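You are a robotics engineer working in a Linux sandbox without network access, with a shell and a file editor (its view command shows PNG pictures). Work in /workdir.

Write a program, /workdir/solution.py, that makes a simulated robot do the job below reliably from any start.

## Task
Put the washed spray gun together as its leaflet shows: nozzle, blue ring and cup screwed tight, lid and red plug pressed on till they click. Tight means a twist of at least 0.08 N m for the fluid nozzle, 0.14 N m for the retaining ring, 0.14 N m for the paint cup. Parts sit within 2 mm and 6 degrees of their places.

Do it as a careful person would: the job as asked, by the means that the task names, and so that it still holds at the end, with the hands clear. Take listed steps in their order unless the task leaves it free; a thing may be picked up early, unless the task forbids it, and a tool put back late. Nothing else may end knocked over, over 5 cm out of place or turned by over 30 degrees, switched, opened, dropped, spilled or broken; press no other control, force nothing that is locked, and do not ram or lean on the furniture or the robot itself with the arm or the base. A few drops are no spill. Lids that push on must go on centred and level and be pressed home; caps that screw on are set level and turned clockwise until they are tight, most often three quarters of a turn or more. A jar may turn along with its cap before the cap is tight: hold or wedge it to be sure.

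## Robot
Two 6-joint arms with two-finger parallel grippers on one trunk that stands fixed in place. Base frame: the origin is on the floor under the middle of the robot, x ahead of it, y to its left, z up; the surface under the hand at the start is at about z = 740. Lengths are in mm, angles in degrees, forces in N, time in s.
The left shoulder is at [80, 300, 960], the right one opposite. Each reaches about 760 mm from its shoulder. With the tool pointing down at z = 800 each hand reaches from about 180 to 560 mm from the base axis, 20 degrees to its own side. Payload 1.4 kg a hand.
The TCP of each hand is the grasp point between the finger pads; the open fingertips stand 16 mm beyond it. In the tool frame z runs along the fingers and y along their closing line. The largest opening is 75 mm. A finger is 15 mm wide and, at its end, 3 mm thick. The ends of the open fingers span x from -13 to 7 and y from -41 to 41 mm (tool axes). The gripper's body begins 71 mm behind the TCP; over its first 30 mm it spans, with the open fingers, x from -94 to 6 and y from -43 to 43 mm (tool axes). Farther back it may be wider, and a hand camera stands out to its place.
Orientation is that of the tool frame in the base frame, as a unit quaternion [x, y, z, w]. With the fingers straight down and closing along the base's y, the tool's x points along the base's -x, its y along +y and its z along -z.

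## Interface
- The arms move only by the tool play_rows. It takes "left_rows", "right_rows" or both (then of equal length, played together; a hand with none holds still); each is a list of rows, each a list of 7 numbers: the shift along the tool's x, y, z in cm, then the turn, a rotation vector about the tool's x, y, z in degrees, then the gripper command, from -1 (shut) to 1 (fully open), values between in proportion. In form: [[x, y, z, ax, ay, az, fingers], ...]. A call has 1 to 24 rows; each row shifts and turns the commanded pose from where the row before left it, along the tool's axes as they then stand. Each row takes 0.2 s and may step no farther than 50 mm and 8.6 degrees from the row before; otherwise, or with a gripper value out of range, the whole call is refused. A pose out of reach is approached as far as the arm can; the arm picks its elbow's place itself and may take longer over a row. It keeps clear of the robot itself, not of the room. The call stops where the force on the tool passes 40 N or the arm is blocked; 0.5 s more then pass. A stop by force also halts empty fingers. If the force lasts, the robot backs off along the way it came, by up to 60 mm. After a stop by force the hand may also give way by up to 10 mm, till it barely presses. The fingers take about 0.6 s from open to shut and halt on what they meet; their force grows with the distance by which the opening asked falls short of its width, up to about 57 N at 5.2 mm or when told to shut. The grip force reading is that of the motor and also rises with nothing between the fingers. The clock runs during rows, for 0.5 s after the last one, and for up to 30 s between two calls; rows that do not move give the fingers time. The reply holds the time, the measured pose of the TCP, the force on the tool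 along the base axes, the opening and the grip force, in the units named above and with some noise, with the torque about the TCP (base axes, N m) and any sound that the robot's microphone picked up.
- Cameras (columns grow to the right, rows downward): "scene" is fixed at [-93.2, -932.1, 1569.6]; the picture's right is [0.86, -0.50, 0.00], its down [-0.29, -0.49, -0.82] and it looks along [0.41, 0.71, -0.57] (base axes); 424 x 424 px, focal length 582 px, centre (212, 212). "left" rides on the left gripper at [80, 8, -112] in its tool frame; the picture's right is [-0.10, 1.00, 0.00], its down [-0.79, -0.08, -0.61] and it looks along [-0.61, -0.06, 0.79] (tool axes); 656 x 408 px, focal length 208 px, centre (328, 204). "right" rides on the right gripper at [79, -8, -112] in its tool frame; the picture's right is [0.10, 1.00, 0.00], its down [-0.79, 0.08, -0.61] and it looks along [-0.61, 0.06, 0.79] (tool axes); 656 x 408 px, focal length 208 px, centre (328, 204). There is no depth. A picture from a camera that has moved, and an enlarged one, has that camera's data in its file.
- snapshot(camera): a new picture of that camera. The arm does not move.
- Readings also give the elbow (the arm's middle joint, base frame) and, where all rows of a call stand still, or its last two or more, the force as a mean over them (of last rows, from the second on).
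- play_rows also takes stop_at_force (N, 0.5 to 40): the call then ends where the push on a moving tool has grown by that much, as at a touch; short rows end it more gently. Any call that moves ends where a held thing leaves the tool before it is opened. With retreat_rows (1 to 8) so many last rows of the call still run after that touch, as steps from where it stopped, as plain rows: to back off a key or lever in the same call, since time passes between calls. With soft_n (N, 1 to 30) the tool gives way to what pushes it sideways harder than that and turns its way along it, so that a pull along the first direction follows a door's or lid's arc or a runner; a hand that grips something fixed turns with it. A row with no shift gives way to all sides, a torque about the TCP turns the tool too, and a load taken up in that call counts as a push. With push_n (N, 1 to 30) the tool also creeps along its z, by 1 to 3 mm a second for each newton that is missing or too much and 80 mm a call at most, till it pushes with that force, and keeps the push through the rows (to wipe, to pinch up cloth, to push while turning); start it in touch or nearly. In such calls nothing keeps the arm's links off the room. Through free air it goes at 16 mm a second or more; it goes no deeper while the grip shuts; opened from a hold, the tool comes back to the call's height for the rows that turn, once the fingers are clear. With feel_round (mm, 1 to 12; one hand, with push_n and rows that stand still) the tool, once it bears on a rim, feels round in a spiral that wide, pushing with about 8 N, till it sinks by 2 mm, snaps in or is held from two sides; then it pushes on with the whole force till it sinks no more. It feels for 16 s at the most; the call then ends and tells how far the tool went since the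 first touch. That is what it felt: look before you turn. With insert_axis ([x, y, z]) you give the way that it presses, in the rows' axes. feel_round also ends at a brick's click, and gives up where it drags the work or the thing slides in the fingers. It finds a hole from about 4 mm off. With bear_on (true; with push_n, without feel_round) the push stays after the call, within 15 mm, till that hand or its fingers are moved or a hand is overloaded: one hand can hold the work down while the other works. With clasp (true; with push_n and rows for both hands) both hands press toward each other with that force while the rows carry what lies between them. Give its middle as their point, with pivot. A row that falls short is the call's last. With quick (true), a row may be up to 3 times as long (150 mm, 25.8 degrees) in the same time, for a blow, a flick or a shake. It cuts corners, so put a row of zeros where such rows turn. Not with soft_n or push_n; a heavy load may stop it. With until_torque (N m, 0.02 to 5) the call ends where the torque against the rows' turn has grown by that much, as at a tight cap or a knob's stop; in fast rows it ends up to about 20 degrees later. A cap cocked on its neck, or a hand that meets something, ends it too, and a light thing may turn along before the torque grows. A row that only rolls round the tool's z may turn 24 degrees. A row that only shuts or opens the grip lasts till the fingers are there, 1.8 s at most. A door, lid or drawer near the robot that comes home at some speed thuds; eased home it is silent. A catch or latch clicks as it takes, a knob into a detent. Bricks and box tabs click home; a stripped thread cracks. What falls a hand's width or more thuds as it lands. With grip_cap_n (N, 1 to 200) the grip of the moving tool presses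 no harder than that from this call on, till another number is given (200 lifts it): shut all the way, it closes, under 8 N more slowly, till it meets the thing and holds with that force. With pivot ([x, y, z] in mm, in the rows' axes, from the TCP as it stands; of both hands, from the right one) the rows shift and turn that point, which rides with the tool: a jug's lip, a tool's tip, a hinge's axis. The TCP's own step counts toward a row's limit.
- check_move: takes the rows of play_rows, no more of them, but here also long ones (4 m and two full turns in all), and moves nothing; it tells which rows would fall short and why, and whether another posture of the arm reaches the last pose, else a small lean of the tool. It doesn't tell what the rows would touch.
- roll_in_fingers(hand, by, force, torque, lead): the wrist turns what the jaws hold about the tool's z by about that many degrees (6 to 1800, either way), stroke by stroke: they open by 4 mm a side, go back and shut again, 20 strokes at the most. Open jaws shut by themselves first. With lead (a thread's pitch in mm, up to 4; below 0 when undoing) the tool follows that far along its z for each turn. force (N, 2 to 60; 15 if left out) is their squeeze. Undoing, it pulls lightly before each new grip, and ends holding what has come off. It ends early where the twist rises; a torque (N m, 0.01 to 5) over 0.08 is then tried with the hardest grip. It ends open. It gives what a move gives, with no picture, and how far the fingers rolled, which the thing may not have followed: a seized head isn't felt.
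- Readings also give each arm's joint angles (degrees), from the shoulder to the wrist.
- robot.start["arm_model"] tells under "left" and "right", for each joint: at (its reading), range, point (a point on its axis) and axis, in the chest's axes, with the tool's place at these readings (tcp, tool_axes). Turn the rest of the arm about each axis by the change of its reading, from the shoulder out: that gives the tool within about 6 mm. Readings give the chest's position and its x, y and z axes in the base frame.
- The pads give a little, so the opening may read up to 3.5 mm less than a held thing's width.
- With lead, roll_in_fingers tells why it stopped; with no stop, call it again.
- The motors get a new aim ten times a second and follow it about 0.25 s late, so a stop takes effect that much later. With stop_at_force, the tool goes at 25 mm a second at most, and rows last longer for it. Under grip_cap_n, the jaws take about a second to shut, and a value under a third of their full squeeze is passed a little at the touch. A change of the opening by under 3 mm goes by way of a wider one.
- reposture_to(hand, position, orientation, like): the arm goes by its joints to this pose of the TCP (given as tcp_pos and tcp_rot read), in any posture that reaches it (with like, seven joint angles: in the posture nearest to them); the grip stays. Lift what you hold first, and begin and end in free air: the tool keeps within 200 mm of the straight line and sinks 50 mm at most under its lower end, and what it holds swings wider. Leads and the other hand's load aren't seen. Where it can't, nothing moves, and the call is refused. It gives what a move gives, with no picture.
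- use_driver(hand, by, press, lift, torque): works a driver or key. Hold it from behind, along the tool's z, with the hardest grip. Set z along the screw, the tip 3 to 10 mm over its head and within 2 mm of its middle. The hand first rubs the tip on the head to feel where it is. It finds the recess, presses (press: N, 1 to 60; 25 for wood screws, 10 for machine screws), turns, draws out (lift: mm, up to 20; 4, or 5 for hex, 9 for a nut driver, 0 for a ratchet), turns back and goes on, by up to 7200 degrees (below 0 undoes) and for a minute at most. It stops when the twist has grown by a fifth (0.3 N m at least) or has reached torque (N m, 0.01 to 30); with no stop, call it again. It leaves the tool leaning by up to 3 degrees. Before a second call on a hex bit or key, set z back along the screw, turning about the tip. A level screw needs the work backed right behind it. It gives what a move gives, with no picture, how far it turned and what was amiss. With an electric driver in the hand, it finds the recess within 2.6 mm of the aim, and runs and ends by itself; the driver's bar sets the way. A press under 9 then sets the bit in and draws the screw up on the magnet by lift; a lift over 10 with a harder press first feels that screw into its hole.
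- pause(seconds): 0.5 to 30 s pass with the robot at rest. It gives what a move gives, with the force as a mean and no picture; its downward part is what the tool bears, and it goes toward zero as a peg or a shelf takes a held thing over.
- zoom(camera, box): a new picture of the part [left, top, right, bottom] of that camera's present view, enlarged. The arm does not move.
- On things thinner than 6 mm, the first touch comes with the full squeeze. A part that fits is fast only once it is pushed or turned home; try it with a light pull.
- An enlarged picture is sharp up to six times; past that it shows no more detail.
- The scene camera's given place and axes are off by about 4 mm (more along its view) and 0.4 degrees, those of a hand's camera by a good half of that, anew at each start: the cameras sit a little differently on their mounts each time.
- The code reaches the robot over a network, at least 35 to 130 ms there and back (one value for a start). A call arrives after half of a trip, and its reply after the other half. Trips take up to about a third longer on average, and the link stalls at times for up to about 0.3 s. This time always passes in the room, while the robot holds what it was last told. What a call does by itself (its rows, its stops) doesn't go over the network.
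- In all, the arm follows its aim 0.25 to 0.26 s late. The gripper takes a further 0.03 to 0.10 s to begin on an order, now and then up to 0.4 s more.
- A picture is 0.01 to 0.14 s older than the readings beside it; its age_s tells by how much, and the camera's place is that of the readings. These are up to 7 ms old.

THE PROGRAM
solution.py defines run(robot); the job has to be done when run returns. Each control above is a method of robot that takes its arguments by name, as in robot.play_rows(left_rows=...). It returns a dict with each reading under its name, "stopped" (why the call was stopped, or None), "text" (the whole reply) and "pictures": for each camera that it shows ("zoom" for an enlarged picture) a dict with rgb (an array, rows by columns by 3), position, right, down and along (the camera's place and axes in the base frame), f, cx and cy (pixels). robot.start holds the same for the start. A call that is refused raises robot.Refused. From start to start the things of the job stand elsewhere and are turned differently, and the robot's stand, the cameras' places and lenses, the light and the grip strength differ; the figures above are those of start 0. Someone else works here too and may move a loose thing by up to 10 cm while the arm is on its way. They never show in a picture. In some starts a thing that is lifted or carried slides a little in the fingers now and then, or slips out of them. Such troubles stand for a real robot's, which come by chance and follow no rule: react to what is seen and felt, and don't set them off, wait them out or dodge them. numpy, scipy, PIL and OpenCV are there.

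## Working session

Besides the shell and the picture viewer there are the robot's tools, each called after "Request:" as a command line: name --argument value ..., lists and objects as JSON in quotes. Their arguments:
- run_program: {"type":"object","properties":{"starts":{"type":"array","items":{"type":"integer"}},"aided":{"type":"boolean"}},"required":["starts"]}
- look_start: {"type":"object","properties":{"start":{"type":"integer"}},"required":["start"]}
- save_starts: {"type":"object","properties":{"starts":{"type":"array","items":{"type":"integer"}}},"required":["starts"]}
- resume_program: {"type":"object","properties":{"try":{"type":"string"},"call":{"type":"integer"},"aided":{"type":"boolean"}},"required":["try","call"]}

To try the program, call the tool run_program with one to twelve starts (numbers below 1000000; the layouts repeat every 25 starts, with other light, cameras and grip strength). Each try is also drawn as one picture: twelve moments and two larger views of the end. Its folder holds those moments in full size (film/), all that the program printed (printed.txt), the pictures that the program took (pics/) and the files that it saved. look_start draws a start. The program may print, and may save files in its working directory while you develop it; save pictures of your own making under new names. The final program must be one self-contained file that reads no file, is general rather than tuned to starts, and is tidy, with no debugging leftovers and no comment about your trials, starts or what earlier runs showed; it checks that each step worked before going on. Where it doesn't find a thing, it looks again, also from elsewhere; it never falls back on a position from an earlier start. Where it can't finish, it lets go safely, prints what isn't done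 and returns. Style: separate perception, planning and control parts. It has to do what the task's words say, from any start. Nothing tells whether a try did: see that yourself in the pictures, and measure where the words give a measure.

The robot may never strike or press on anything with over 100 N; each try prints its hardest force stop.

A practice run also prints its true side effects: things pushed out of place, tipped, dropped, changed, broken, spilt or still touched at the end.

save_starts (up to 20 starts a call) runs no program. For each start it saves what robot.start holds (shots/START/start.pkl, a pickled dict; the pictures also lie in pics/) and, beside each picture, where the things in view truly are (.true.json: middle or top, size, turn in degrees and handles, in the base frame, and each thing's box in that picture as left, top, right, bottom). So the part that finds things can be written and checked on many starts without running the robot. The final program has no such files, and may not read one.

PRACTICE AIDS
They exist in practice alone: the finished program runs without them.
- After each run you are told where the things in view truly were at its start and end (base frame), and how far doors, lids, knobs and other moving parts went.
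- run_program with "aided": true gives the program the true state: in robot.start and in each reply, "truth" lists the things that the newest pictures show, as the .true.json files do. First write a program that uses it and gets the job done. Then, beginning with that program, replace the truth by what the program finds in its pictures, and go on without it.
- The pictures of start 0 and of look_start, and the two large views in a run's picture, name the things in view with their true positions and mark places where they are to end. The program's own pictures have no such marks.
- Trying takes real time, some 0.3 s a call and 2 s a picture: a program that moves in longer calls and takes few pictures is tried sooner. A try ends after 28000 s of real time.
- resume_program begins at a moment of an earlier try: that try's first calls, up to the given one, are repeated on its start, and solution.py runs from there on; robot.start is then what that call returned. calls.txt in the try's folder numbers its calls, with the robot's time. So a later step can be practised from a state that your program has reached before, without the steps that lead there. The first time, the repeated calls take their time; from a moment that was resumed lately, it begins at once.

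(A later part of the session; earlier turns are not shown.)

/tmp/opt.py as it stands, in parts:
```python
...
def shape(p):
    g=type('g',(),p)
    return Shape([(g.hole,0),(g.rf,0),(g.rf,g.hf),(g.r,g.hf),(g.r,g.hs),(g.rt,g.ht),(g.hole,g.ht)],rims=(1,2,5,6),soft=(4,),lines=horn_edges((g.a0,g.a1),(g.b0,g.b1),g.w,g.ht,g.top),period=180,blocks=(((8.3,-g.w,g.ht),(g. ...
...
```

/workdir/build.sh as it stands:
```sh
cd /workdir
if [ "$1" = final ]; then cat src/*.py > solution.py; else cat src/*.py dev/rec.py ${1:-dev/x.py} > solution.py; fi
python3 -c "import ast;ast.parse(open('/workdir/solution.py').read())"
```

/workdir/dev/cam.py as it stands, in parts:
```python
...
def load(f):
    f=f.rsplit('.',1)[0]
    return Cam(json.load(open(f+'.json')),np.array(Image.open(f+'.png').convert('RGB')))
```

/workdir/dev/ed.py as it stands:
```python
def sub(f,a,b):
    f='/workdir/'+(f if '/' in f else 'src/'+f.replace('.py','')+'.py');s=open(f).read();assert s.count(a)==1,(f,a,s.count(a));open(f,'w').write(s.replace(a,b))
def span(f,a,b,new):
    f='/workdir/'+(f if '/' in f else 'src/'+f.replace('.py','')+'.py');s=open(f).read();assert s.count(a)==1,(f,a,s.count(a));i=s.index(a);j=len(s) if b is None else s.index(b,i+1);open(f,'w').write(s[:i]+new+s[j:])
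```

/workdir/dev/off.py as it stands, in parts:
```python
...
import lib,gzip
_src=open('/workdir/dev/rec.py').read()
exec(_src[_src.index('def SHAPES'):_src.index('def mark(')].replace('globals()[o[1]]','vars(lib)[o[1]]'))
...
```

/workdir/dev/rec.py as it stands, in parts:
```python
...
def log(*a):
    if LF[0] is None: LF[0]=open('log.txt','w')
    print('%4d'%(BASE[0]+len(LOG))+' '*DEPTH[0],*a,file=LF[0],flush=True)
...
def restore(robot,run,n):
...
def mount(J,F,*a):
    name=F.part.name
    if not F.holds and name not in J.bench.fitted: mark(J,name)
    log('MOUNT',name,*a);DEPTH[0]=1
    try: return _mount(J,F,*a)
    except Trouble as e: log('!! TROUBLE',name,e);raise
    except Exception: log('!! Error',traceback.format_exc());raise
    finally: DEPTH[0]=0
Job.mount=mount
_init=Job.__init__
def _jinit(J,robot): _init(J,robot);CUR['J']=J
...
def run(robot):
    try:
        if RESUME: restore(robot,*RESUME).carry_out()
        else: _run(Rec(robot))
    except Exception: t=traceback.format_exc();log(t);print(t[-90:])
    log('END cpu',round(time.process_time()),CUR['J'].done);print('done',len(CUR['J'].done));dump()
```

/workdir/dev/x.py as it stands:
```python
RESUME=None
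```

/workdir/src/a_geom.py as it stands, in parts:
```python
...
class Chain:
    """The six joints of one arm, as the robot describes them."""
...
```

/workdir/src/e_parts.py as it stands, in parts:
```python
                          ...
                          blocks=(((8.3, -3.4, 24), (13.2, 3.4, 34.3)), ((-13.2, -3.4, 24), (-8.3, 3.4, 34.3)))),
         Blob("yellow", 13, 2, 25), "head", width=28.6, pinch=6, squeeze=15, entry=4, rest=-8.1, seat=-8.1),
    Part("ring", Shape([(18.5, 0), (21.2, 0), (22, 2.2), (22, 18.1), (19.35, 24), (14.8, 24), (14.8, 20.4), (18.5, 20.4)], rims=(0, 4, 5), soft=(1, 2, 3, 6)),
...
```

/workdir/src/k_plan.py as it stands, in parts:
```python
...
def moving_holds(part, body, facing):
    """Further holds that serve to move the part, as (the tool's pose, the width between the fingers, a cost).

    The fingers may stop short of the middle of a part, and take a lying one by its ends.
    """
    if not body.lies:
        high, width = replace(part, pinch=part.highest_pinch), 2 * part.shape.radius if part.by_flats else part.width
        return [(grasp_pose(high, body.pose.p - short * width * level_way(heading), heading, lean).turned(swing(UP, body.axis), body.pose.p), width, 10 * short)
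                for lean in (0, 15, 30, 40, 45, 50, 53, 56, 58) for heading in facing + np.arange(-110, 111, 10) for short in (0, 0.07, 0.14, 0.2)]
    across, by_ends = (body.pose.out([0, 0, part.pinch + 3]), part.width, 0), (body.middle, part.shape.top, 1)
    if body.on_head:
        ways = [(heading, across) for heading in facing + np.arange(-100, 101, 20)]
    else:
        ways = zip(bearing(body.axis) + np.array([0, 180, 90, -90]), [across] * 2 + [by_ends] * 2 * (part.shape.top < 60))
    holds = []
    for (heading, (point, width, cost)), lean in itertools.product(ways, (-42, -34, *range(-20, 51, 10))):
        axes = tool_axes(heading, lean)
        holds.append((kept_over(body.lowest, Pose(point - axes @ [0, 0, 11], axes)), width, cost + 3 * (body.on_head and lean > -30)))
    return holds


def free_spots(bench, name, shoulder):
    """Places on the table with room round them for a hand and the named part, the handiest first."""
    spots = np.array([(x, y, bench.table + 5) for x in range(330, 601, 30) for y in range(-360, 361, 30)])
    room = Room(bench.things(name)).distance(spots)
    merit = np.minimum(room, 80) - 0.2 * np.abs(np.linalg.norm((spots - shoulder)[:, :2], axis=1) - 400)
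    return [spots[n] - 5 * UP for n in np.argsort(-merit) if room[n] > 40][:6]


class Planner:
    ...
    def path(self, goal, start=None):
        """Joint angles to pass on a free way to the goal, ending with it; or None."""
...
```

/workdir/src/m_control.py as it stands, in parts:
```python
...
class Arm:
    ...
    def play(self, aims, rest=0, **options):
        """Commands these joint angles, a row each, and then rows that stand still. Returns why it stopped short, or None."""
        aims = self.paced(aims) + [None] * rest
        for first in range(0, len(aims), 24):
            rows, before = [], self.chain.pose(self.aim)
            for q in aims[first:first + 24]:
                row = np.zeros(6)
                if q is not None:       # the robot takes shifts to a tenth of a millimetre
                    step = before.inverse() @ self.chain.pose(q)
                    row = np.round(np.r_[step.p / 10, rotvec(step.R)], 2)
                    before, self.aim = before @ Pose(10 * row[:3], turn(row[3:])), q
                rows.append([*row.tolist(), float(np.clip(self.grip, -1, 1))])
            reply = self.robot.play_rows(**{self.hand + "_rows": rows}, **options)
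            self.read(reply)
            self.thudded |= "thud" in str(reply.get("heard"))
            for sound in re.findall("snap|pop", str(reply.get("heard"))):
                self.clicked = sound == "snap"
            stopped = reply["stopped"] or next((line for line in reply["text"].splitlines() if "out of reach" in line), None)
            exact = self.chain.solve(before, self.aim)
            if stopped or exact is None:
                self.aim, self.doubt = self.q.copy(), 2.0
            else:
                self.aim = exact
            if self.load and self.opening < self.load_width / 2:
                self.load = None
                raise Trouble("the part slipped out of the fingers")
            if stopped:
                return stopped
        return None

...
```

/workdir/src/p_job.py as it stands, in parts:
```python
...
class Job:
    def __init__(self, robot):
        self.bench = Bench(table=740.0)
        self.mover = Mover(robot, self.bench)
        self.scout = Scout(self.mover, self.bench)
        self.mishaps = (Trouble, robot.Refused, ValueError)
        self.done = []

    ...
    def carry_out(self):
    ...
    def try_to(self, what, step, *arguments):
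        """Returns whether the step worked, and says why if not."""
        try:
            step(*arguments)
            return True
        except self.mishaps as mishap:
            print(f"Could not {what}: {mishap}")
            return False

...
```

```bash
cd /workdir && cat src/a_geom.py
```

```text
"""Puts the spray gun together as its leaflet shows.

Lengths are in mm and angles in degrees, in the base frame unless said otherwise.
"""
import copy
import functools
import itertools
import re
from dataclasses import dataclass, field, replace

import cv2
import numpy as np
from scipy.sparse.csgraph import connected_components, dijkstra
from scipy.spatial import ConvexHull
from scipy.spatial.transform import Rotation

# =====================================================================================
# Geometry and kinematics
# =====================================================================================

UP = np.array([0.0, 0.0, 1.0])
RAD = np.pi / 180
HANDS = ("left", "right")
SIDE = {"left": 1.0, "right": -1.0}


def unit(v):
    v = np.asarray(v, float)
    return v / np.linalg.norm(v, axis=-1, keepdims=True)


def skew(v):
    """Cross-product matrices of one or many vectors."""
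    v = np.asarray(v, float)
    s = np.zeros(v.shape[:-1] + (3, 3))
    s[..., 0, 1], s[..., 0, 2], s[..., 1, 2] = -v[..., 2], v[..., 1], -v[..., 0]
    return s - np.swapaxes(s, -1, -2)


def turn(rotvec):
    """Rotation matrix of a rotation vector in degrees."""
    return cv2.Rodrigues(np.asarray(rotvec, float) * RAD)[0]


def rotvec(matrix):
    """Rotation vector, in degrees, of a rotation matrix."""
    return Rotation.from_matrix(matrix).as_rotvec(degrees=True)


def nearest_rotation(matrix):
    u, _, vt = np.linalg.svd(matrix)
    return u @ vt


def angle_between(a, b):
    return np.degrees(np.arccos(np.clip(unit(a) @ unit(b), -1, 1)))


def swing(a, b):
    """The least turn, as a rotation vector, that takes one direction to another."""
    return unit(np.cross(a, b) + [1e-9, 0, 0]) * angle_between(a, b)


def bearing(v):
    return np.degrees(np.arctan2(v[1], v[0]))


def wrap(angle, period=360.0):
    return (angle + period / 2) % period - period / 2


def level_way(heading):
    return np.array([np.cos(heading * RAD), np.sin(heading * RAD), 0.0])


@dataclass
class Pose:
    """A place p and axes R (columns)."""
    p: np.ndarray
    R: np.ndarray

    def __matmul__(self, other):
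        return Pose(self.p + self.R @ other.p, self.R @ other.R)

    def inverse(self):
        return Pose(-self.R.T @ self.p, self.R.T)

    def out(self, points):
        """From this frame into its parent."""
        return np.asarray(points, float) @ self.R.T + self.p

    def into(self, points):
        """From the parent into this frame."""
        return (np.asarray(points, float) - self.p) @ self.R

    def shifted(self, by):
        return Pose(self.p + by, self.R)

    def turned(self, by, about):
        r = turn(by)
        return Pose(about + r @ (self.p - about), r @ self.R)


def tool_axes(heading, lean, roll=0.0):
    """Fingers pointing down, leaned by `lean` toward `heading`; with no roll they close level."""
    down = np.diag([-1.0, 1.0, -1.0])
    return turn([0, 0, heading]) @ turn([0, -lean, 0]) @ down @ turn([0, 0, roll])


def tool_heading(tool):
    return bearing(np.cross(tool.R[:, 1], UP))


@dataclass
class Posture:
    """An arm at some joint angles: its tool, and a point on and the direction of each joint's axis."""
    tool: Pose
    points: np.ndarray
    axes: np.ndarray

    def jacobian(self, point=None):
        """Shift of a point on the tool (mm) and turn of the tool (degrees) per degree of each joint."""
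        lever = (self.tool.p if point is None else point) - self.points
        return np.vstack([(skew(self.axes) @ lever[..., None])[..., 0].T * RAD, self.axes.T])

    def weight(self):
        """Rough torque (N m) of the arm's own weight on each joint."""
        points = self.points
        centres = np.vstack([(points[[0, 1, 2, 4, 5]] + points[[0, 2, 3, 4, 5]]) / 2, self.tool.out([-40, 0, -100])])
        borne = np.triu(np.tile([0, 14.4, 9.6, 4.6, 3.9, 7.8], (6, 1)))
        lever = (borne @ centres - borne.sum(1)[:, None] * points) / 1000
        return self.axes[:, 1] * lever[:, 0] - self.axes[:, 0] * lever[:, 1]


class Chain:
    """The six joints of one arm, as the robot describes them."""
    USED = [0, 1, 3, 4, 5, 6]

    def __init__(self, start, hand):
        model = start["arm_model"][hand]
        chest = np.round(start["chest position"])
        self.at = np.array(model["at"])[self.USED]
        self.range = np.array(model["range"])[self.USED]
        self.home = Posture(Pose(np.array(model["tcp"]) + chest, nearest_rotation(np.array(model["tool_axes"]).T)),
                            np.array(model["point"])[self.USED] + chest, unit(np.array(model["axis"])[self.USED]))
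        self.shoulder, self.crosses = self.home.points[0], skew(self.home.axes)

    def posture(self, q):
        home, angles = self.home, ((q - self.at) * RAD)[:, None, None]
        links = np.tile(np.eye(4), (6, 1, 1))
        links[:, :3, :3] += np.sin(angles) * self.crosses + (1 - np.cos(angles)) * (self.crosses @ self.crosses)
        links[:, :3, 3] = home.points - (links[:, :3, :3] @ home.points[..., None])[..., 0]
        links = np.array(list(itertools.accumulate(links, np.matmul)))
        turns, shifts = links[:, :3, :3], links[:, :3, 3]
        return Posture(Pose(shifts[-1], turns[-1]) @ home.tool,
                       (turns @ home.points[..., None])[..., 0] + shifts, (turns @ home.axes[..., None])[..., 0])

    def pose(self, q):
        return self.posture(q).tool

    def solve(self, goal, guess, forward=None):
        """Joint angles near the guess that give this pose, or None. forward: the pose for given angles, if not the chain's own."""
        q = np.array(guess, float)
        for _ in range(24):
            posture = self.posture(q)
            tool = forward(q) if forward else posture.tool
            miss = np.r_[goal.p - tool.p, cv2.Rodrigues(goal.R @ tool.R.T)[0].ravel() / RAD]
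            if np.abs(miss).max() < (0.02 if forward else 0.002):
                return q
            jac = posture.jacobian()
            step = np.linalg.solve(jac.T @ jac + 1e-3 * np.eye(6), jac.T @ miss)
            q += step * min(1.0, 20 / np.abs(step).max())
        return None

    def margin(self, q):
        """How far the nearest joint is from its end."""
        return np.minimum(q - self.range[:, 0], self.range[:, 1] - q).min()


class ArmModel:
    """Where a hand and its camera truly are for given motor readings.

    Its parameters: six joint offsets, three compliances (shoulder, elbow, wrist), the play of the joints,
    a shift of the hand, and the shift and turn of the camera on its mount. The offsets come with a shift of
    their own, which keeps the TCP true at home. The joints make these shifts together, so they stray far
    from their readings when the arm is stretched.
    """
    PRIOR = np.r_[np.zeros(6), 0.035, 0.04, 0.3, 0.12, np.zeros(9)]
    SPREAD = np.r_[0.6, 0.6, 0.6, 3, 3, 3, 0.015, 0.025, 0.07, 0.04, 4, 4, 4, 2, 2, 2, 0.2, 0.2, 0.2]
    OF_JOINTS = 13      # so many of them bear on the joints

    def __init__(self, start, hand):
        self.chain = Chain(start, hand)
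        self.given_mount = self.chain.home.tool.inverse() @ camera_pose(start["pictures"][hand])
        self.home_shifts = self.chain.home.jacobian()[:3]
        self.params = self.PRIOR.copy()
        self.stand = Pose(np.zeros(3), np.eye(3))       # sets the robot upright over the bench
        self.trim = np.zeros(3)                         # a local correction, from the last look at the gun

    def error_basis(self, q, slack):
        """Joint errors per unit of each parameter. slack: where each link rests in its play, -1 to 1."""
        posture = self.chain.posture(q)
        load, shifts = posture.weight(), np.linalg.inv(posture.jacobian())[:, :3]
        held = np.tanh(load / 0.15)
        basis = np.hstack([np.eye(6) - shifts @ self.home_shifts, np.zeros((6, 4)), shifts])
        basis[1, 6], basis[2, 7], basis[3:, 8] = load[1], load[2], load[3:]
        basis[:, 9] = held + (1 - np.abs(held)) * slack * [1, 1, 1, 0.5, 0.5, 0.5]
        return basis

    def errors(self, q, slack=0.0):
        return self.error_basis(q, slack) @ self.params[:self.OF_JOINTS]

    def tool(self, q, slack=0.0):
        return (self.stand @ self.chain.pose(q + self.errors(q, slack))).shifted(self.trim)

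    def joints(self, q):
        """A point on the axis of each joint."""
        return self.stand.out(self.chain.posture(q + self.errors(q)).points)

    def mount(self):
        shift, tilt = self.params[self.OF_JOINTS:].reshape(2, 3)
        return Pose(self.given_mount.p + shift, turn(tilt) @ self.given_mount.R)

    def bend(self, q):
        """The angle of the elbow, read or true, whichever is the straighter."""
        return q[2] + min(self.errors(q)[2], 0)

    def motor_angles(self, goal, guess, slack=0.0):
        """The readings at which the tool truly has this pose, or None."""
        q = self.chain.solve(goal, guess, lambda q: self.tool(q, slack))
        return q if q is not None and self.bend(q) > 26 else None


def camera_pose(picture):
    axes = np.array([picture["right"], picture["down"], picture["along"]], float).T
    return Pose(np.array(picture["position"], float), nearest_rotation(axes))


@dataclass
class View:
    """A picture of a hand's camera, with the state of the arm that took it."""
    rgb: np.ndarray
    f: float
    centre: np.ndarray
    hand: str
    q: np.ndarray
    slack: np.ndarray
    opening: float
    tool: Pose = None
    camera: Pose = None
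    foreign: tuple = None       # the pose and opening of the other hand, where that is in the picture

    def project(self, points):
        """Pixels and depths of points."""
        local = self.camera.into(points)
        depth = np.maximum(local[..., 2:], 1e-6)
        return self.f * local[..., :2] / depth + self.centre, local[..., 2]

    def rays(self, pixels):
        xy = (np.asarray(pixels, float) - self.centre) / self.f
        return unit(np.concatenate([xy, np.ones_like(xy[..., :1])], -1)) @ self.camera.R.T

    def redraw(self, image, plane, size, smoothing=cv2.INTER_LINEAR):
        """A picture of this view on another plane; zero where it shows nothing. plane: the way from the camera for (column, row, 1)."""
        lens = np.array([[self.f, 0, self.centre[0]], [0, self.f, self.centre[1]], [0, 0, 1]])
        mapping = lens @ self.camera.R.T @ plane
        drawn = cv2.warpPerspective(image, mapping, size, flags=smoothing | cv2.WARP_INVERSE_MAP)
        rows, columns = np.ogrid[:size[1], :size[0]]
        drawn[mapping[2, 0] * columns + mapping[2, 1] * rows + mapping[2, 2] < 20] = 0
        return drawn

    def shows(self, pixels, border=0):
        height, width = self.rgb.shape[:2]
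        u, v = pixels[..., 0], pixels[..., 1]
        return (u >= border) & (v >= border) & (u <= width - 1 - border) & (v <= height - 1 - border)


def box_corners(x, y, z):
    return np.array([[a, b, c] for a in x for b in y for c in z], float)


FINGER_SECTIONS = ((16, -6.5, 7, 2.6), (-6, -26, 7, 8.5), (-58, -70, 7, 40), (-72, -70, 7, 40))    # z, x from, x to, thickness
FINGER_CORNER = np.array([7.0, 0.0, 16.0])      # the lowest point of the fingers when the hand leans


def hand_solids(opening):
    """Convex pieces of the gripper, in the tool frame: the tips and roots of the fingers, and the body."""
    solids = []
    for sections in (FINGER_SECTIONS[:2], FINGER_SECTIONS[1:]):
        for side in (1, -1):
            solids.append(np.array([(x, side * (opening / 2 + y), z) for z, low, high, thick in sections
                                    for x, y in ((low, 0), (high, 0), (low + thick / 8, thick), (high - thick / 3, thick))]))
    return solids + [box_corners((-94, 6), (-45, 45), (-69, -101)), box_corners((-78, -10), (-34, 34), (-100, -190))]


def hand_mask(view, grow):
    """True where the camera's own hand may cover the picture, grown by so many pixels."""
    mask = np.zeros(view.rgb.shape[:2], np.uint8)
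    for solid in hand_solids(view.opening):
        pixels = np.clip(view.project(view.tool.out(solid))[0], -2e4, 2e4)
        cv2.fillConvexPoly(mask, cv2.convexHull(np.round(pixels).astype(np.int32)), 1)
    return cv2.dilate(mask, np.ones((2 * grow + 1,) * 2, np.uint8)) > 0
```

```bash
cd /workdir && cp -r src old/src_ctx8a && python3 - <<'EOF'
import sys;sys.path.insert(0,'dev')
from ed import *
sub('k_plan',"[across] * 2 + [by_ends] * 2 * (part.shape.top < 60))","[across] * 2 + ([by_ends] * 2 if part.shape.top < 60 else []))")
sub('k_plan',"range(330, 601, 30)","range(350, 601, 30)")
sub('m_control',"if self.load and self.opening < self.load_width / 2:","if self.load and (self.opening < self.load_width / 2 or \"left the tool\" in str(stopped)):")
sub('e_parts',"width=28.6, pinch=6,","width=28.6, pinch=8.5,")
sub('p_job',"        self.mishaps = (Trouble, robot.Refused, ValueError)\n","")
sub('p_job',"except self.mishaps as mishap:","except Exception as mishap:")
sub('dev/rec.py',"if RESUME: restore(robot,*RESUME).carry_out()","""if RESUME:
            import gzip
            def far(r):
                d=pickle.load(gzip.open('/workdir/runs/%s/mark_%d.pkl'%r,'rb'))
                return sum(np.abs(a['q']-np.array(robot.start[a['hand']+'_joint angles'])[Chain.USED]).max() for a in d['arms'])
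            r=min(RESUME,key=far);log('RESUME',r,far(r));restore(robot,*r).carry_out()""")
sub('dev/rec.py',"_init=Job.__init__","""_try=Job.try_to
def try_to(J,what,step,*a):
    def s(*a):
        try: step(*a)
        except Trouble: raise
        except Exception: log('!! Error in',what,traceback.format_exc());raise
    return _try(J,what,s,*a)
Job.try_to=try_to
_init=Job.__init__""")
sub('dev/rec.py',"    except Exception: log('!! Error',traceback.format_exc());raise\n","")
EOF
grep -nE "\] \* (\(|not|bool|all|[a-z_.]+ [<>])" src/*.py; echo "RESUME=[('047_start32',1177),('047_start33',571),('047_start34',278),('047_start35',368)]" > dev/x.py; sh build.sh; cat dev/off.py; cat dev/summ.py
```

```text
src/d_fit.py:187:    for tool, opening in [(view.tool, view.opening)] + [view.foreign] * bool(view.foreign):
src/e_parts.py:74:        return [(self.blob, foot) for foot in self.feet] + [(side, self.shape.radius - (side.low + side.high) / 2)] * (not self.flat)
src/n_scout.py:131:        return [fallen] * bool(fallen) + standing * all(standing)
import sys;sys.path.insert(0,'/workdir/dev')
from lib import *
import lib,gzip
_src=open('/workdir/dev/rec.py').read()
exec(_src[_src.index('def SHAPES'):_src.index('def mark(')].replace('globals()[o[1]]','vars(lib)[o[1]]'))
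def markjob(run,n=None):
    fs=sorted(glob.glob(rundir(run)+'/mark_*.pkl'),key=lambda f:int(f.split('_')[-1][:-4]))
    d=pickle.load(gzip.open(fs[1] if n is None else rundir(run)+f'/mark_{n}.pkl','rb'))
    class R: start=d['start'];Refused=Exception
    J=Job(R);vars(J.bench).update(unplain(d['bench']));J.scout.anchors=d['anchors'];J.done=d['job']['done']
    for a,v in zip(J.mover.arms,d['arms']):
        v=unplain(v);a.model.params=v.pop('params');a.model.stand=v.pop('stand');a.model.trim=v.pop('trim');vars(a).update(v)
    return J
def getviews(run,keep):
    D,V=loadrun(run,False);out=[]
    for v,d in zip(V,D['views']):
        if keep(v):
            v.rgb=np.array(Image.open(v.file).convert('RGB'));v.foreign=d['foreign'] and (Pose(*d['foreign'][:2]),d['foreign'][2]);out.append(v)
    return out
import sys,glob,re
for r in sorted(glob.glob(f'/workdir/runs/{int(sys.argv[1]):03d}_*'),key=lambda r:int(re.findall(r'\d+',r)[-1])):
    try: L=open(r+'/log.txt').read().split('\n')
    except Exception: print(r,'no log');continue
    print('==',r.split('/')[-1],[l for l in L if ' END ' in l][-1:][0][:18] if any(' END ' in l for l in L) else 'no end')
    for l in L:
        if re.search(r'TROUBLE|EVENT|Error|>> (?!stopped in row \d+ \(\w+ hand\): the torque|heard: snap)',l): print('   ',re.sub(' +',' ',l)[:150])
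```

Request:
resume_program --try "047_start33" --call 571

```text
start 33: the program ran to its end; ended at 1843 s after 520 calls; force stops 0; side effects: none; picture: runs/048_start33/film.png
truly, at the start (base frame, mm): head gasket middle [455.0, 142.0, 758.0], turned -90.0 degrees; air baffle middle [534.0, 171.0, 744.0], turned -119.0 degrees; air cap middle [640.0, 114.0, 757.0], turned -98.0 degrees; stick filter middle [535.0, -235.0, 765.0], turned -90.0 degrees; paint strainer middle [446.0, -241.0, 750.0], turned -56.0 degrees; fluid nozzle middle [644.0, 211.0, 751.0], turned -116.0 degrees; retaining ring middle [555.0, 106.0, 752.0], turned -73.0 degrees; paint cup middle [535.0, -290.0, 790.0], turned -90.0 degrees; cup lid middle [439.0, -341.0, 751.0], turned -93.0 degrees; vent plug middle [620.0, -225.0, 755.0], turned -90.0 degrees; holly diamond middle [500.0, 300.0, 746.0], turned -7.0 degrees; walnut diamond middle [495.0, 370.0, 746.0], turned 5.0 degrees; walnut diamond middle [610.0, 300.0, 746.0], turned 3.0 degrees; holly diamond middle [605.0, 370.0, 746.0], turned -4.0 degrees; padauk square middle [705.0, 295.0, 746.0], turned -95.0 degrees; candle stand top middle [590.0, 545.0, 753.0], turned -90.0 degrees
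truly, at the end (base frame, mm): air cap middle [475.0, -61.0, 930.0], turned -90.0 degrees; stick filter middle [526.0, -247.0, 768.0], turned 122.0 degrees; paint strainer middle [446.0, -241.0, 750.0], turned -56.0 degrees; retaining ring middle [475.0, -60.0, 908.0], turned -72.0 degrees; paint cup middle [535.0, -292.0, 790.0], turned -90.0 degrees; cup lid middle [439.0, -341.0, 751.0], turned -93.0 degrees; vent plug middle [620.0, -225.0, 755.0], turned -90.0 degrees; walnut diamond middle [495.0, 370.0, 746.0], turned 5.0 degrees; holly diamond middle [500.0, 300.0, 746.0], turned -7.0 degrees; holly diamond middle [605.0, 370.0, 746.0], turned -4.0 degrees; walnut diamond middle [610.0, 300.0, 746.0], turned 3.0 degrees; candle stand top middle [590.0, 545.0, 753.0], turned -90.0 degrees
Could not fit the filter: no hand can take it
Could not fit the filter: no hand can take it
Could not fit the filter: no hand can take it
Could not fit the filter: no hand can take it
Could not fit the filter: no hand can take it
Could not fit the filter: no hand can take it
Could not fit the filter: no hand can take it
Could not fit the filter: no hand can take it
Not fitted: filter, cup, strainer, lid, plug
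done 5
```

Request:
resume_program --try "047_start34" --call 278

```text
start 34: the program ran to its end; ended at 1544 s after 618 calls; force stops 0; side effects: none; picture: runs/049_start34/film.png
truly, at the start (base frame, mm): head gasket middle [455.0, 142.0, 758.0], turned -90.0 degrees; air baffle middle [570.0, 238.0, 744.0], turned -127.0 degrees; air cap middle [399.0, 63.0, 757.0], turned -109.0 degrees; stick filter middle [535.0, -235.0, 765.0], turned -90.0 degrees; paint strainer middle [349.0, -157.0, 750.0], turned -98.0 degrees; fluid nozzle middle [631.0, 105.0, 751.0], turned -61.0 degrees; retaining ring middle [560.0, 92.0, 752.0], turned -91.0 degrees; paint cup middle [535.0, -290.0, 790.0], turned -90.0 degrees; cup lid middle [374.0, -293.0, 751.0], turned -108.0 degrees; vent plug middle [620.0, -225.0, 755.0], turned -90.0 degrees; holly diamond middle [500.0, 300.0, 746.0], turned -7.0 degrees; walnut diamond middle [495.0, 370.0, 746.0], turned 5.0 degrees; walnut diamond middle [610.0, 300.0, 746.0], turned 3.0 degrees; holly diamond middle [605.0, 370.0, 746.0], turned -4.0 degrees; padauk square middle [705.0, 295.0, 746.0], turned -95.0 degrees; candle stand top middle [590.0, 545.0, 753.0], turned -90.0 degrees
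truly, at the end (base frame, mm): air cap middle [475.0, -60.0, 930.0], turned -90.0 degrees; fluid nozzle middle [475.0, -60.0, 925.0], turned 3.0 degrees; retaining ring middle [475.0, -60.0, 908.0], turned -93.0 degrees; paint cup middle [475.0, -145.0, 899.0], turned -84.0 degrees; cup lid middle [475.0, -145.0, 946.0], turned -86.0 degrees; vent plug middle [475.0, -145.0, 960.0], turned -80.0 degrees; walnut diamond middle [495.0, 370.0, 746.0], turned 5.0 degrees; holly diamond middle [500.0, 300.0, 746.0], turned -7.0 degrees; holly diamond middle [605.0, 370.0, 746.0], turned -4.0 degrees; walnut diamond middle [610.0, 300.0, 746.0], turned 3.0 degrees; candle stand top middle [590.0, 545.0, 753.0], turned -90.0 degrees
done 10
```

Request:
resume_program --try "047_start35" --call 368

```text
start 35: the program ran to its end; ended at 1808 s after 636 calls; force stops 0; side effects: none; picture: runs/050_start35/film.png
truly, at the start (base frame, mm): head gasket middle [455.0, 142.0, 758.0], turned -90.0 degrees; air baffle middle [515.0, 227.0, 744.0], turned -74.0 degrees; air cap middle [645.0, 102.0, 757.0], turned -126.0 degrees; stick filter middle [535.0, -235.0, 765.0], turned -90.0 degrees; paint strainer middle [406.0, -243.0, 750.0], turned -80.0 degrees; fluid nozzle middle [384.0, 234.0, 751.0], turned -129.0 degrees; retaining ring middle [577.0, 223.0, 752.0], turned -82.0 degrees; paint cup middle [535.0, -290.0, 790.0], turned -90.0 degrees; cup lid middle [442.0, -325.0, 751.0], turned -79.0 degrees; vent plug middle [620.0, -225.0, 755.0], turned -90.0 degrees; holly diamond middle [500.0, 300.0, 746.0], turned -7.0 degrees; walnut diamond middle [495.0, 370.0, 746.0], turned 5.0 degrees; walnut diamond middle [610.0, 300.0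, 746.0], turned 3.0 degrees; holly diamond middle [605.0, 370.0, 746.0], turned -4.0 degrees; padauk square middle [705.0, 295.0, 746.0], turned -95.0 degrees; candle stand top middle [590.0, 545.0, 753.0], turned -90.0 degrees
truly, at the end (base frame, mm): air cap middle [475.0, -61.0, 930.0], turned -91.0 degrees; retaining ring middle [475.0, -60.0, 908.0], turned -116.0 degrees; paint cup middle [475.0, -145.0, 898.0], turned -72.0 degrees; cup lid middle [475.0, -145.0, 946.0], turned -54.0 degrees; vent plug middle [475.0, -145.0, 960.0], turned -78.0 degrees; walnut diamond middle [495.0, 370.0, 746.0], turned 5.0 degrees; holly diamond middle [500.0, 300.0, 746.0], turned -7.0 degrees; holly diamond middle [605.0, 370.0, 746.0], turned -4.0 degrees; walnut diamond middle [610.0, 300.0, 746.0], turned 3.0 degrees; candle stand top middle [590.0, 545.0, 753.0], turned -90.0 degrees
Could not fit the air cap: it is not where it was laid
done 10
```

Request:
resume_program --try "047_start32" --call 1177

```text
start 32: the program ran to its end; ended at 2961 s after 400 calls; force stops 0; side effects: none; picture: runs/051_start32/film.png
truly, at the start (base frame, mm): head gasket middle [455.0, 142.0, 758.0], turned -90.0 degrees; air baffle middle [327.0, 80.0, 744.0], turned -64.0 degrees; air cap middle [571.0, 16.0, 757.0], turned -118.0 degrees; stick filter middle [535.0, -235.0, 765.0], turned -90.0 degrees; paint strainer middle [336.0, -120.0, 750.0], turned -83.0 degrees; fluid nozzle middle [638.0, 217.0, 751.0], turned -57.0 degrees; retaining ring middle [533.0, 119.0, 752.0], turned -99.0 degrees; paint cup middle [535.0, -290.0, 790.0], turned -90.0 degrees; cup lid middle [334.0, -257.0, 751.0], turned -64.0 degrees; vent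 plug middle [620.0, -225.0, 755.0], turned -90.0 degrees; holly diamond middle [500.0, 300.0, 746.0], turned -7.0 degrees; walnut diamond middle [495.0, 370.0, 746.0], turned 5.0 degrees; walnut diamond middle [610.0, 300.0, 746.0], turned 3.0 degrees; holly diamond middle [605.0, 370.0, 746.0], turned -4.0 degrees; padauk square middle [705.0, 295.0, 746.0], turned -95.0 degrees; candle stand top middle [590.0, 545.0, 753.0], turned -90.0 degrees
truly, at the end (base frame, mm): air cap middle [475.0, -61.0, 930.0], turned -92.0 degrees; retaining ring middle [475.0, -60.0, 908.0], turned 167.0 degrees; paint cup middle [475.0, -145.0, 898.0], turned -71.0 degrees; cup lid middle [475.0, -145.0, 946.0], turned -53.0 degrees; vent plug middle [475.0, -145.0, 960.0], turned 97.0 degrees; walnut diamond middle [495.0, 370.0, 746.0], turned 5.0 degrees; holly diamond middle [500.0, 300.0, 746.0], turned -7.0 degrees; holly diamond middle [605.0, 370.0, 746.0], turned -4.0 degrees; walnut diamond middle [610.0, 300.0, 746.0], turned 3.0 degrees; candle stand top middle [590.0, 545.0, 753.0], turned -90.0 degrees
Could not fit the plug: no hand can take it
Could not fit the plug: no hand can take it
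Could not fit the plug: no hand can take it
Could not fit the plug: no hand can take it
Could not fit the plug: no hand can take it
done 10
```

```bash
cd /workdir; for r in 048_start33 049_start34 050_start35 051_start32; do echo == $r; grep -E "EVENT|!!|way_to_move|spot_fallen|take:|lay_down |>> |Error|pick " runs/$r/log.txt | grep -v "torque grew" | cut -c1-250 | head -24; done
```

```text
== 048_start33
 635    spot_fallen: filter [ 515.24 -249.2   734.57] Fit(filter[ 532.82 -239.23  762.81] y-58.1 t90.1 s0.69 n214.5) h-148 
 635  way_to_move: None
 635  !! TROUBLE filter no hand can take it
 700    spot_fallen: filter [ 514.82 -249.83  734.57] Fit(filter[ 531.9  -239.79  764.15] y-57.6 t89.8 s0.69 n217.0) h-148 
 700  way_to_move: None
 700  !! TROUBLE filter no hand can take it
 765    spot_fallen: filter [ 515.33 -249.31  734.57] Fit(filter[ 532.84 -239.31  762.59] y-58.4 t90.2 s0.69 n214.5) h-148 
 765  way_to_move: None
 765  !! TROUBLE filter no hand can take it
 830    spot_fallen: filter [ 515.71 -249.05  734.57] Fit(filter[ 533.   -239.27  763.36] y-58.9 t90.9 s0.69 n215.0) h-148 
 830  way_to_move: None
 830  !! TROUBLE filter no hand can take it
 895    spot_fallen: filter [ 514.57 -248.91  734.57] Fit(filter[ 532.74 -239.08  763.1 ] y-58.4 t90.5 s0.69 n214.5) h-148 
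 895  way_to_move: None
 895  !! TROUBLE filter no hand can take it
 960    spot_fallen: filter [ 515.25 -248.79  734.57] Fit(filter[ 532.65 -239.31  763.31] y-58.1 t90.2 s0.69 n215.5) h-148 
 960  way_to_move: None
 960  !! TROUBLE filter no hand can take it
1025    spot_fallen: filter [ 515.32 -250.09  734.57] Fit(filter[ 532.19 -239.68  763.86] y-58.0 t90.2 s0.68 n217.5) h-148 
1025  way_to_move: None
1025  !! TROUBLE filter no hand can take it
1090    spot_fallen: filter [ 515.   -248.75  734.57] Fit(filter[ 533.12 -239.09  762.35] y-58.1 t90.1 s0.68 n217.0) h-148 
1090  way_to_move: None
1090  !! TROUBLE filter no hand can take it
== 049_start34
 348    spot_fallen: nozzle [655.12  74.04 735.21] Fit(nozzle[656.03  69.57 750.51] y-52.4 t129.8 s0.80 n358.0) h83 
 348  way_to_move: [left Grasp(nozzle[656.03  69.57 750.51] y-52.4 t129.8 take -7 lean 40 open 34.4 lift [ 0.    0.   40.26] put 0 span []) Grasp(nozzle[380.66 231.42 750.51] y-41.4 t129.8 take 4 lean 40 open 34.4 lift [ 0.    0.   40.26] put 0 span 
 348  pick left Grasp(nozzle[656.03  69.57 750.51] y-52.4 t129.8 take -7 lean 40 open 34.4 lift [ 0.    0.   40.26] put 0 span [])
 358   take: op23.0 F[ 7.7 -3.6  1.7]
 360  lay_down Grasp(nozzle[380.66 231.42 750.51] y-41.4 t129.8 take 4 lean 40 open 34.4 lift [ 0.    0.   40.26] put 0 span [])
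 374  spot_fallen: nozzle [381.6  239.61 735.21] Fit(nozzle[382.99 225.82 744.61] y2.5 t89.1 s0.68 n350.0) h92 
 374  pick left Grasp(nozzle[382.99 225.82 744.61] y2.5 t89.1 take 92 lean -34 open 31.0 lift [ 0.    0.   34.71] put -41 span [-101.   19.])
 383   take: op21.2 F[ 0.1  0.  -0.1]
 476  pick left Grasp(air cap[392.32  62.22 734.31] y70.9 t0.0 take -56 lean 40 open 40.6 lift [ 0.   0.  50.8] put -36 span [-81.  -1.])
 485   take: op27.8 F[ 0.7  0.  -0.4]
 520  pick left Grasp(ring[553.45  91.54 736.09] y-11.0 t0.0 take -53 lean 40 open 56.0 lift [ 0.  0. 45.] put -41 span [-81.  -1.])
 529   take: op42.6 F[-1.2  0.4 -0.5]
 640  pick right Grasp(filter[ 528.1  -234.32  746.95] y-0.0 t0.0 take -92 lean 25 open 24.0 lift [ 0.  0. 39.] put 21 span [-49.  91.])
 649   take: op10.8 F[-5.4 -1.3  2.2]
 683  pick right Grasp(cup[ 528.16 -288.97  743.63] y0.0 t0.0 take 1 lean 30 open 62.0 lift [ 0.  0. 65.] put 21 span [-49.  91.])
 692   take: op49.2 F[ 0.2  0.6 -0.2]
 781  pick right Grasp(strainer[ 341.97 -156.65  734.6 ] y-0.0 t0.0 take 27 lean 30 open 62.0 lift [ 0.   0.  32.5] put 21 span [-49.  91.])
 790   take: op49.0 F[ 0.4  0.4 -0.3]
 820  pick right Grasp(lid[ 367.02 -292.72  735.29] y0.0 t0.0 take 1 lean 30 open 69.0 lift [ 0.  0. 44.] put 21 span [-49.  91.])
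 830   take: op55.2 F[-0.3  0.5  0.6]
 849      >> heard: snap
 849      >> stopped in row 3 (right hand): it sank and bears again, or is held from two sides
 860  pick right Grasp(plug[ 612.03 -222.05  741.15] y0.0 t0.0 take 8 lean 30 open 26.0 lift [ 0.   0.  35.1] put 21 span [-49.  91.])
 869   take: op12.7 F[4.9 0.4 1.8]
== 050_start35
 437    spot_fallen: air cap [542.28 -92.75 734.59] Fit(air cap[ 537.05 -106.81  752.67] y162.3 t97.2 s0.65 n358.0) h72 
 437  way_to_move: [right Grasp(air cap[ 537.05 -106.81  752.67] y162.3 t97.2 take 72 lean 10 open 32.6 lift [ -8.34 -25.78  45.17] put 0 span []) Grasp(air cap[347.91 -46.89 751.46] y173.2 t97.2 take 83 lean 10 open 40.6 lift [ 0.    0.   45.17] put
 437  pick right Grasp(air cap[ 537.05 -106.81  752.67] y162.3 t97.2 take 72 lean 10 open 32.6 lift [ -8.34 -25.78  45.17] put 0 span [])
 447   take: op31.3 F[8.7 3.2 2. ]
 449  lay_down Grasp(air cap[347.91 -46.89 751.46] y173.2 t97.2 take 83 lean 10 open 40.6 lift [ 0.    0.   45.17] put 0 span [])
 466  spot_fallen: air cap [350.21 -30.06 734.59] None 
 466  !! TROUBLE air cap it is not where it was laid
 536    spot_fallen: air cap [349.6  -33.71 734.59] Fit(air cap[347.   -47.86 751.45] y174.6 t97.0 s0.69 n347.5) h83 
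 536  pick right Grasp(air cap[347.   -47.86 751.45] y174.6 t97.0 take 83 lean -17 open 40.6 lift [ 0.    0.   42.69] put 30 span [-40. 100.])
 546   take: op27.8 F[ 0.2  0.9 -0.2]
 606  pick left Grasp(ring[572.18 223.29 734.84] y-0.4 t0.0 take -9 lean 40 open 56.0 lift [ 0.  0. 45.] put -41 span [-81.  -1.])
 617   take: op41.9 F[-1.7  0.4  0. ]
 732  pick right Grasp(filter[ 532.51 -234.09  746.11] y-0.0 t0.0 take 38 lean 10 open 24.0 lift [ 0.  0. 39.] put 21 span [-49.  91.])
 743   take: op11.1 F[-1.5  0.   0.9]
 781  pick right Grasp(cup[ 531.14 -288.57  741.41] y-0.0 t0.0 take 1 lean 30 open 62.0 lift [ 0.  0. 65.] put 21 span [-49.  91.])
 790   take: op49.4 F[-0.3  0.8  1.7]
 880  pick right Grasp(strainer[ 402.66 -243.7   733.99] y0.0 t0.0 take 9 lean 30 open 62.0 lift [ 0.   0.  32.5] put 21 span [-49.  91.])
 890   take: op49.4 F[ 0.9  0.1 -0.7]
 923  pick right Grasp(lid[ 439.33 -324.84  733.62] y0.0 t0.0 take -4 lean 30 open 69.0 lift [ 0.  0. 44.] put 21 span [-49.  91.])
 932   take: op54.5 F[-0.1  0.   0.1]
 948      >> stopped in row 1 (right hand): the force on the tool changed by as much as was asked; the commanded pose now lies on the row's line, as far along as the tool go
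 952      >> stopped in row 3 (right hand): it sank and bears again, or is held from two sides
 958      >> heard: snap
 965  pick right Grasp(plug[ 616.76 -225.55  740.02] y0.0 t0.0 take 8 lean 30 open 26.0 lift [ 0.   0.  35.1] put 21 span [-49.  91.])
== 051_start32
1231    spot_fallen: plug [ 663.85 -237.    734.56] Fit(plug[ 671.64 -231.31  741.74] y-54.3 t91.1 s0.78 n223.5) h-143 
1231  way_to_move: None
1231  !! TROUBLE plug no hand can take it
1286    spot_fallen: plug [ 663.02 -237.71  734.56] Fit(plug[ 671.55 -231.43  741.75] y-54.2 t91.2 s0.77 n224.0) h-143 
1286  way_to_move: None
1286  !! TROUBLE plug no hand can take it
1341    spot_fallen: plug [ 663.41 -237.64  734.56] Fit(plug[ 671.54 -231.22  741.72] y-54.2 t91.1 s0.78 n223.5) h-142 
1341  way_to_move: None
1341  !! TROUBLE plug no hand can take it
1396    spot_fallen: plug [ 663.84 -236.84  734.56] Fit(plug[ 671.7  -231.12  741.61] y-53.2 t90.7 s0.77 n224.5) h-142 
1396  way_to_move: None
1396  !! TROUBLE plug no hand can take it
1451    spot_fallen: plug [ 664.07 -237.44  734.56] Fit(plug[ 671.75 -231.39  741.66] y-53.2 t90.9 s0.77 n225.0) h-142 
1451  way_to_move: None
1451  !! TROUBLE plug no hand can take it
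1506    spot_fallen: plug [ 663.61 -237.    734.56] Fit(plug[ 671.27 -231.59  741.61] y-53.0 t90.7 s0.78 n224.0) h-142 
1506  way_to_move: [right Grasp(plug[ 671.27 -231.59  741.61] y-53.0 t90.7 take 38 lean 40 open 18.0 lift [ 0.    0.   37.89] put 0 span []) Grasp(plug[ 410.09 -200.95  741.61] y-1.2 t90.7 take 89 lean 40 open 26.0 lift [ 0.    0.   37.89] put 0 span
1506  pick right Grasp(plug[ 671.27 -231.59  741.61] y-53.0 t90.7 take 38 lean 40 open 18.0 lift [ 0.    0.   37.89] put 0 span [])
1515   take: op12.7 F[ 0.4 -0.3  0.8]
1517  lay_down Grasp(plug[ 410.09 -200.95  741.61] y-1.2 t90.7 take 89 lean 40 open 26.0 lift [ 0.    0.   37.89] put 0 span [])
1533  spot_fallen: plug [ 409.89 -208.26  734.56] Fit(plug[ 410.22 -200.47  741.43] y-1.1 t90.1 s0.84 n224.5) h-91 
1533  pick right Grasp(plug[ 410.22 -200.47  741.43] y-1.1 t90.1 take -91 lean -35 open 26.0 lift [ 0.    0.   29.96] put 21 span [-49.  91.])
1541   take: op12.7 F[ 1.2 -0.3 -0.2]
1563      >> heard: snap
```

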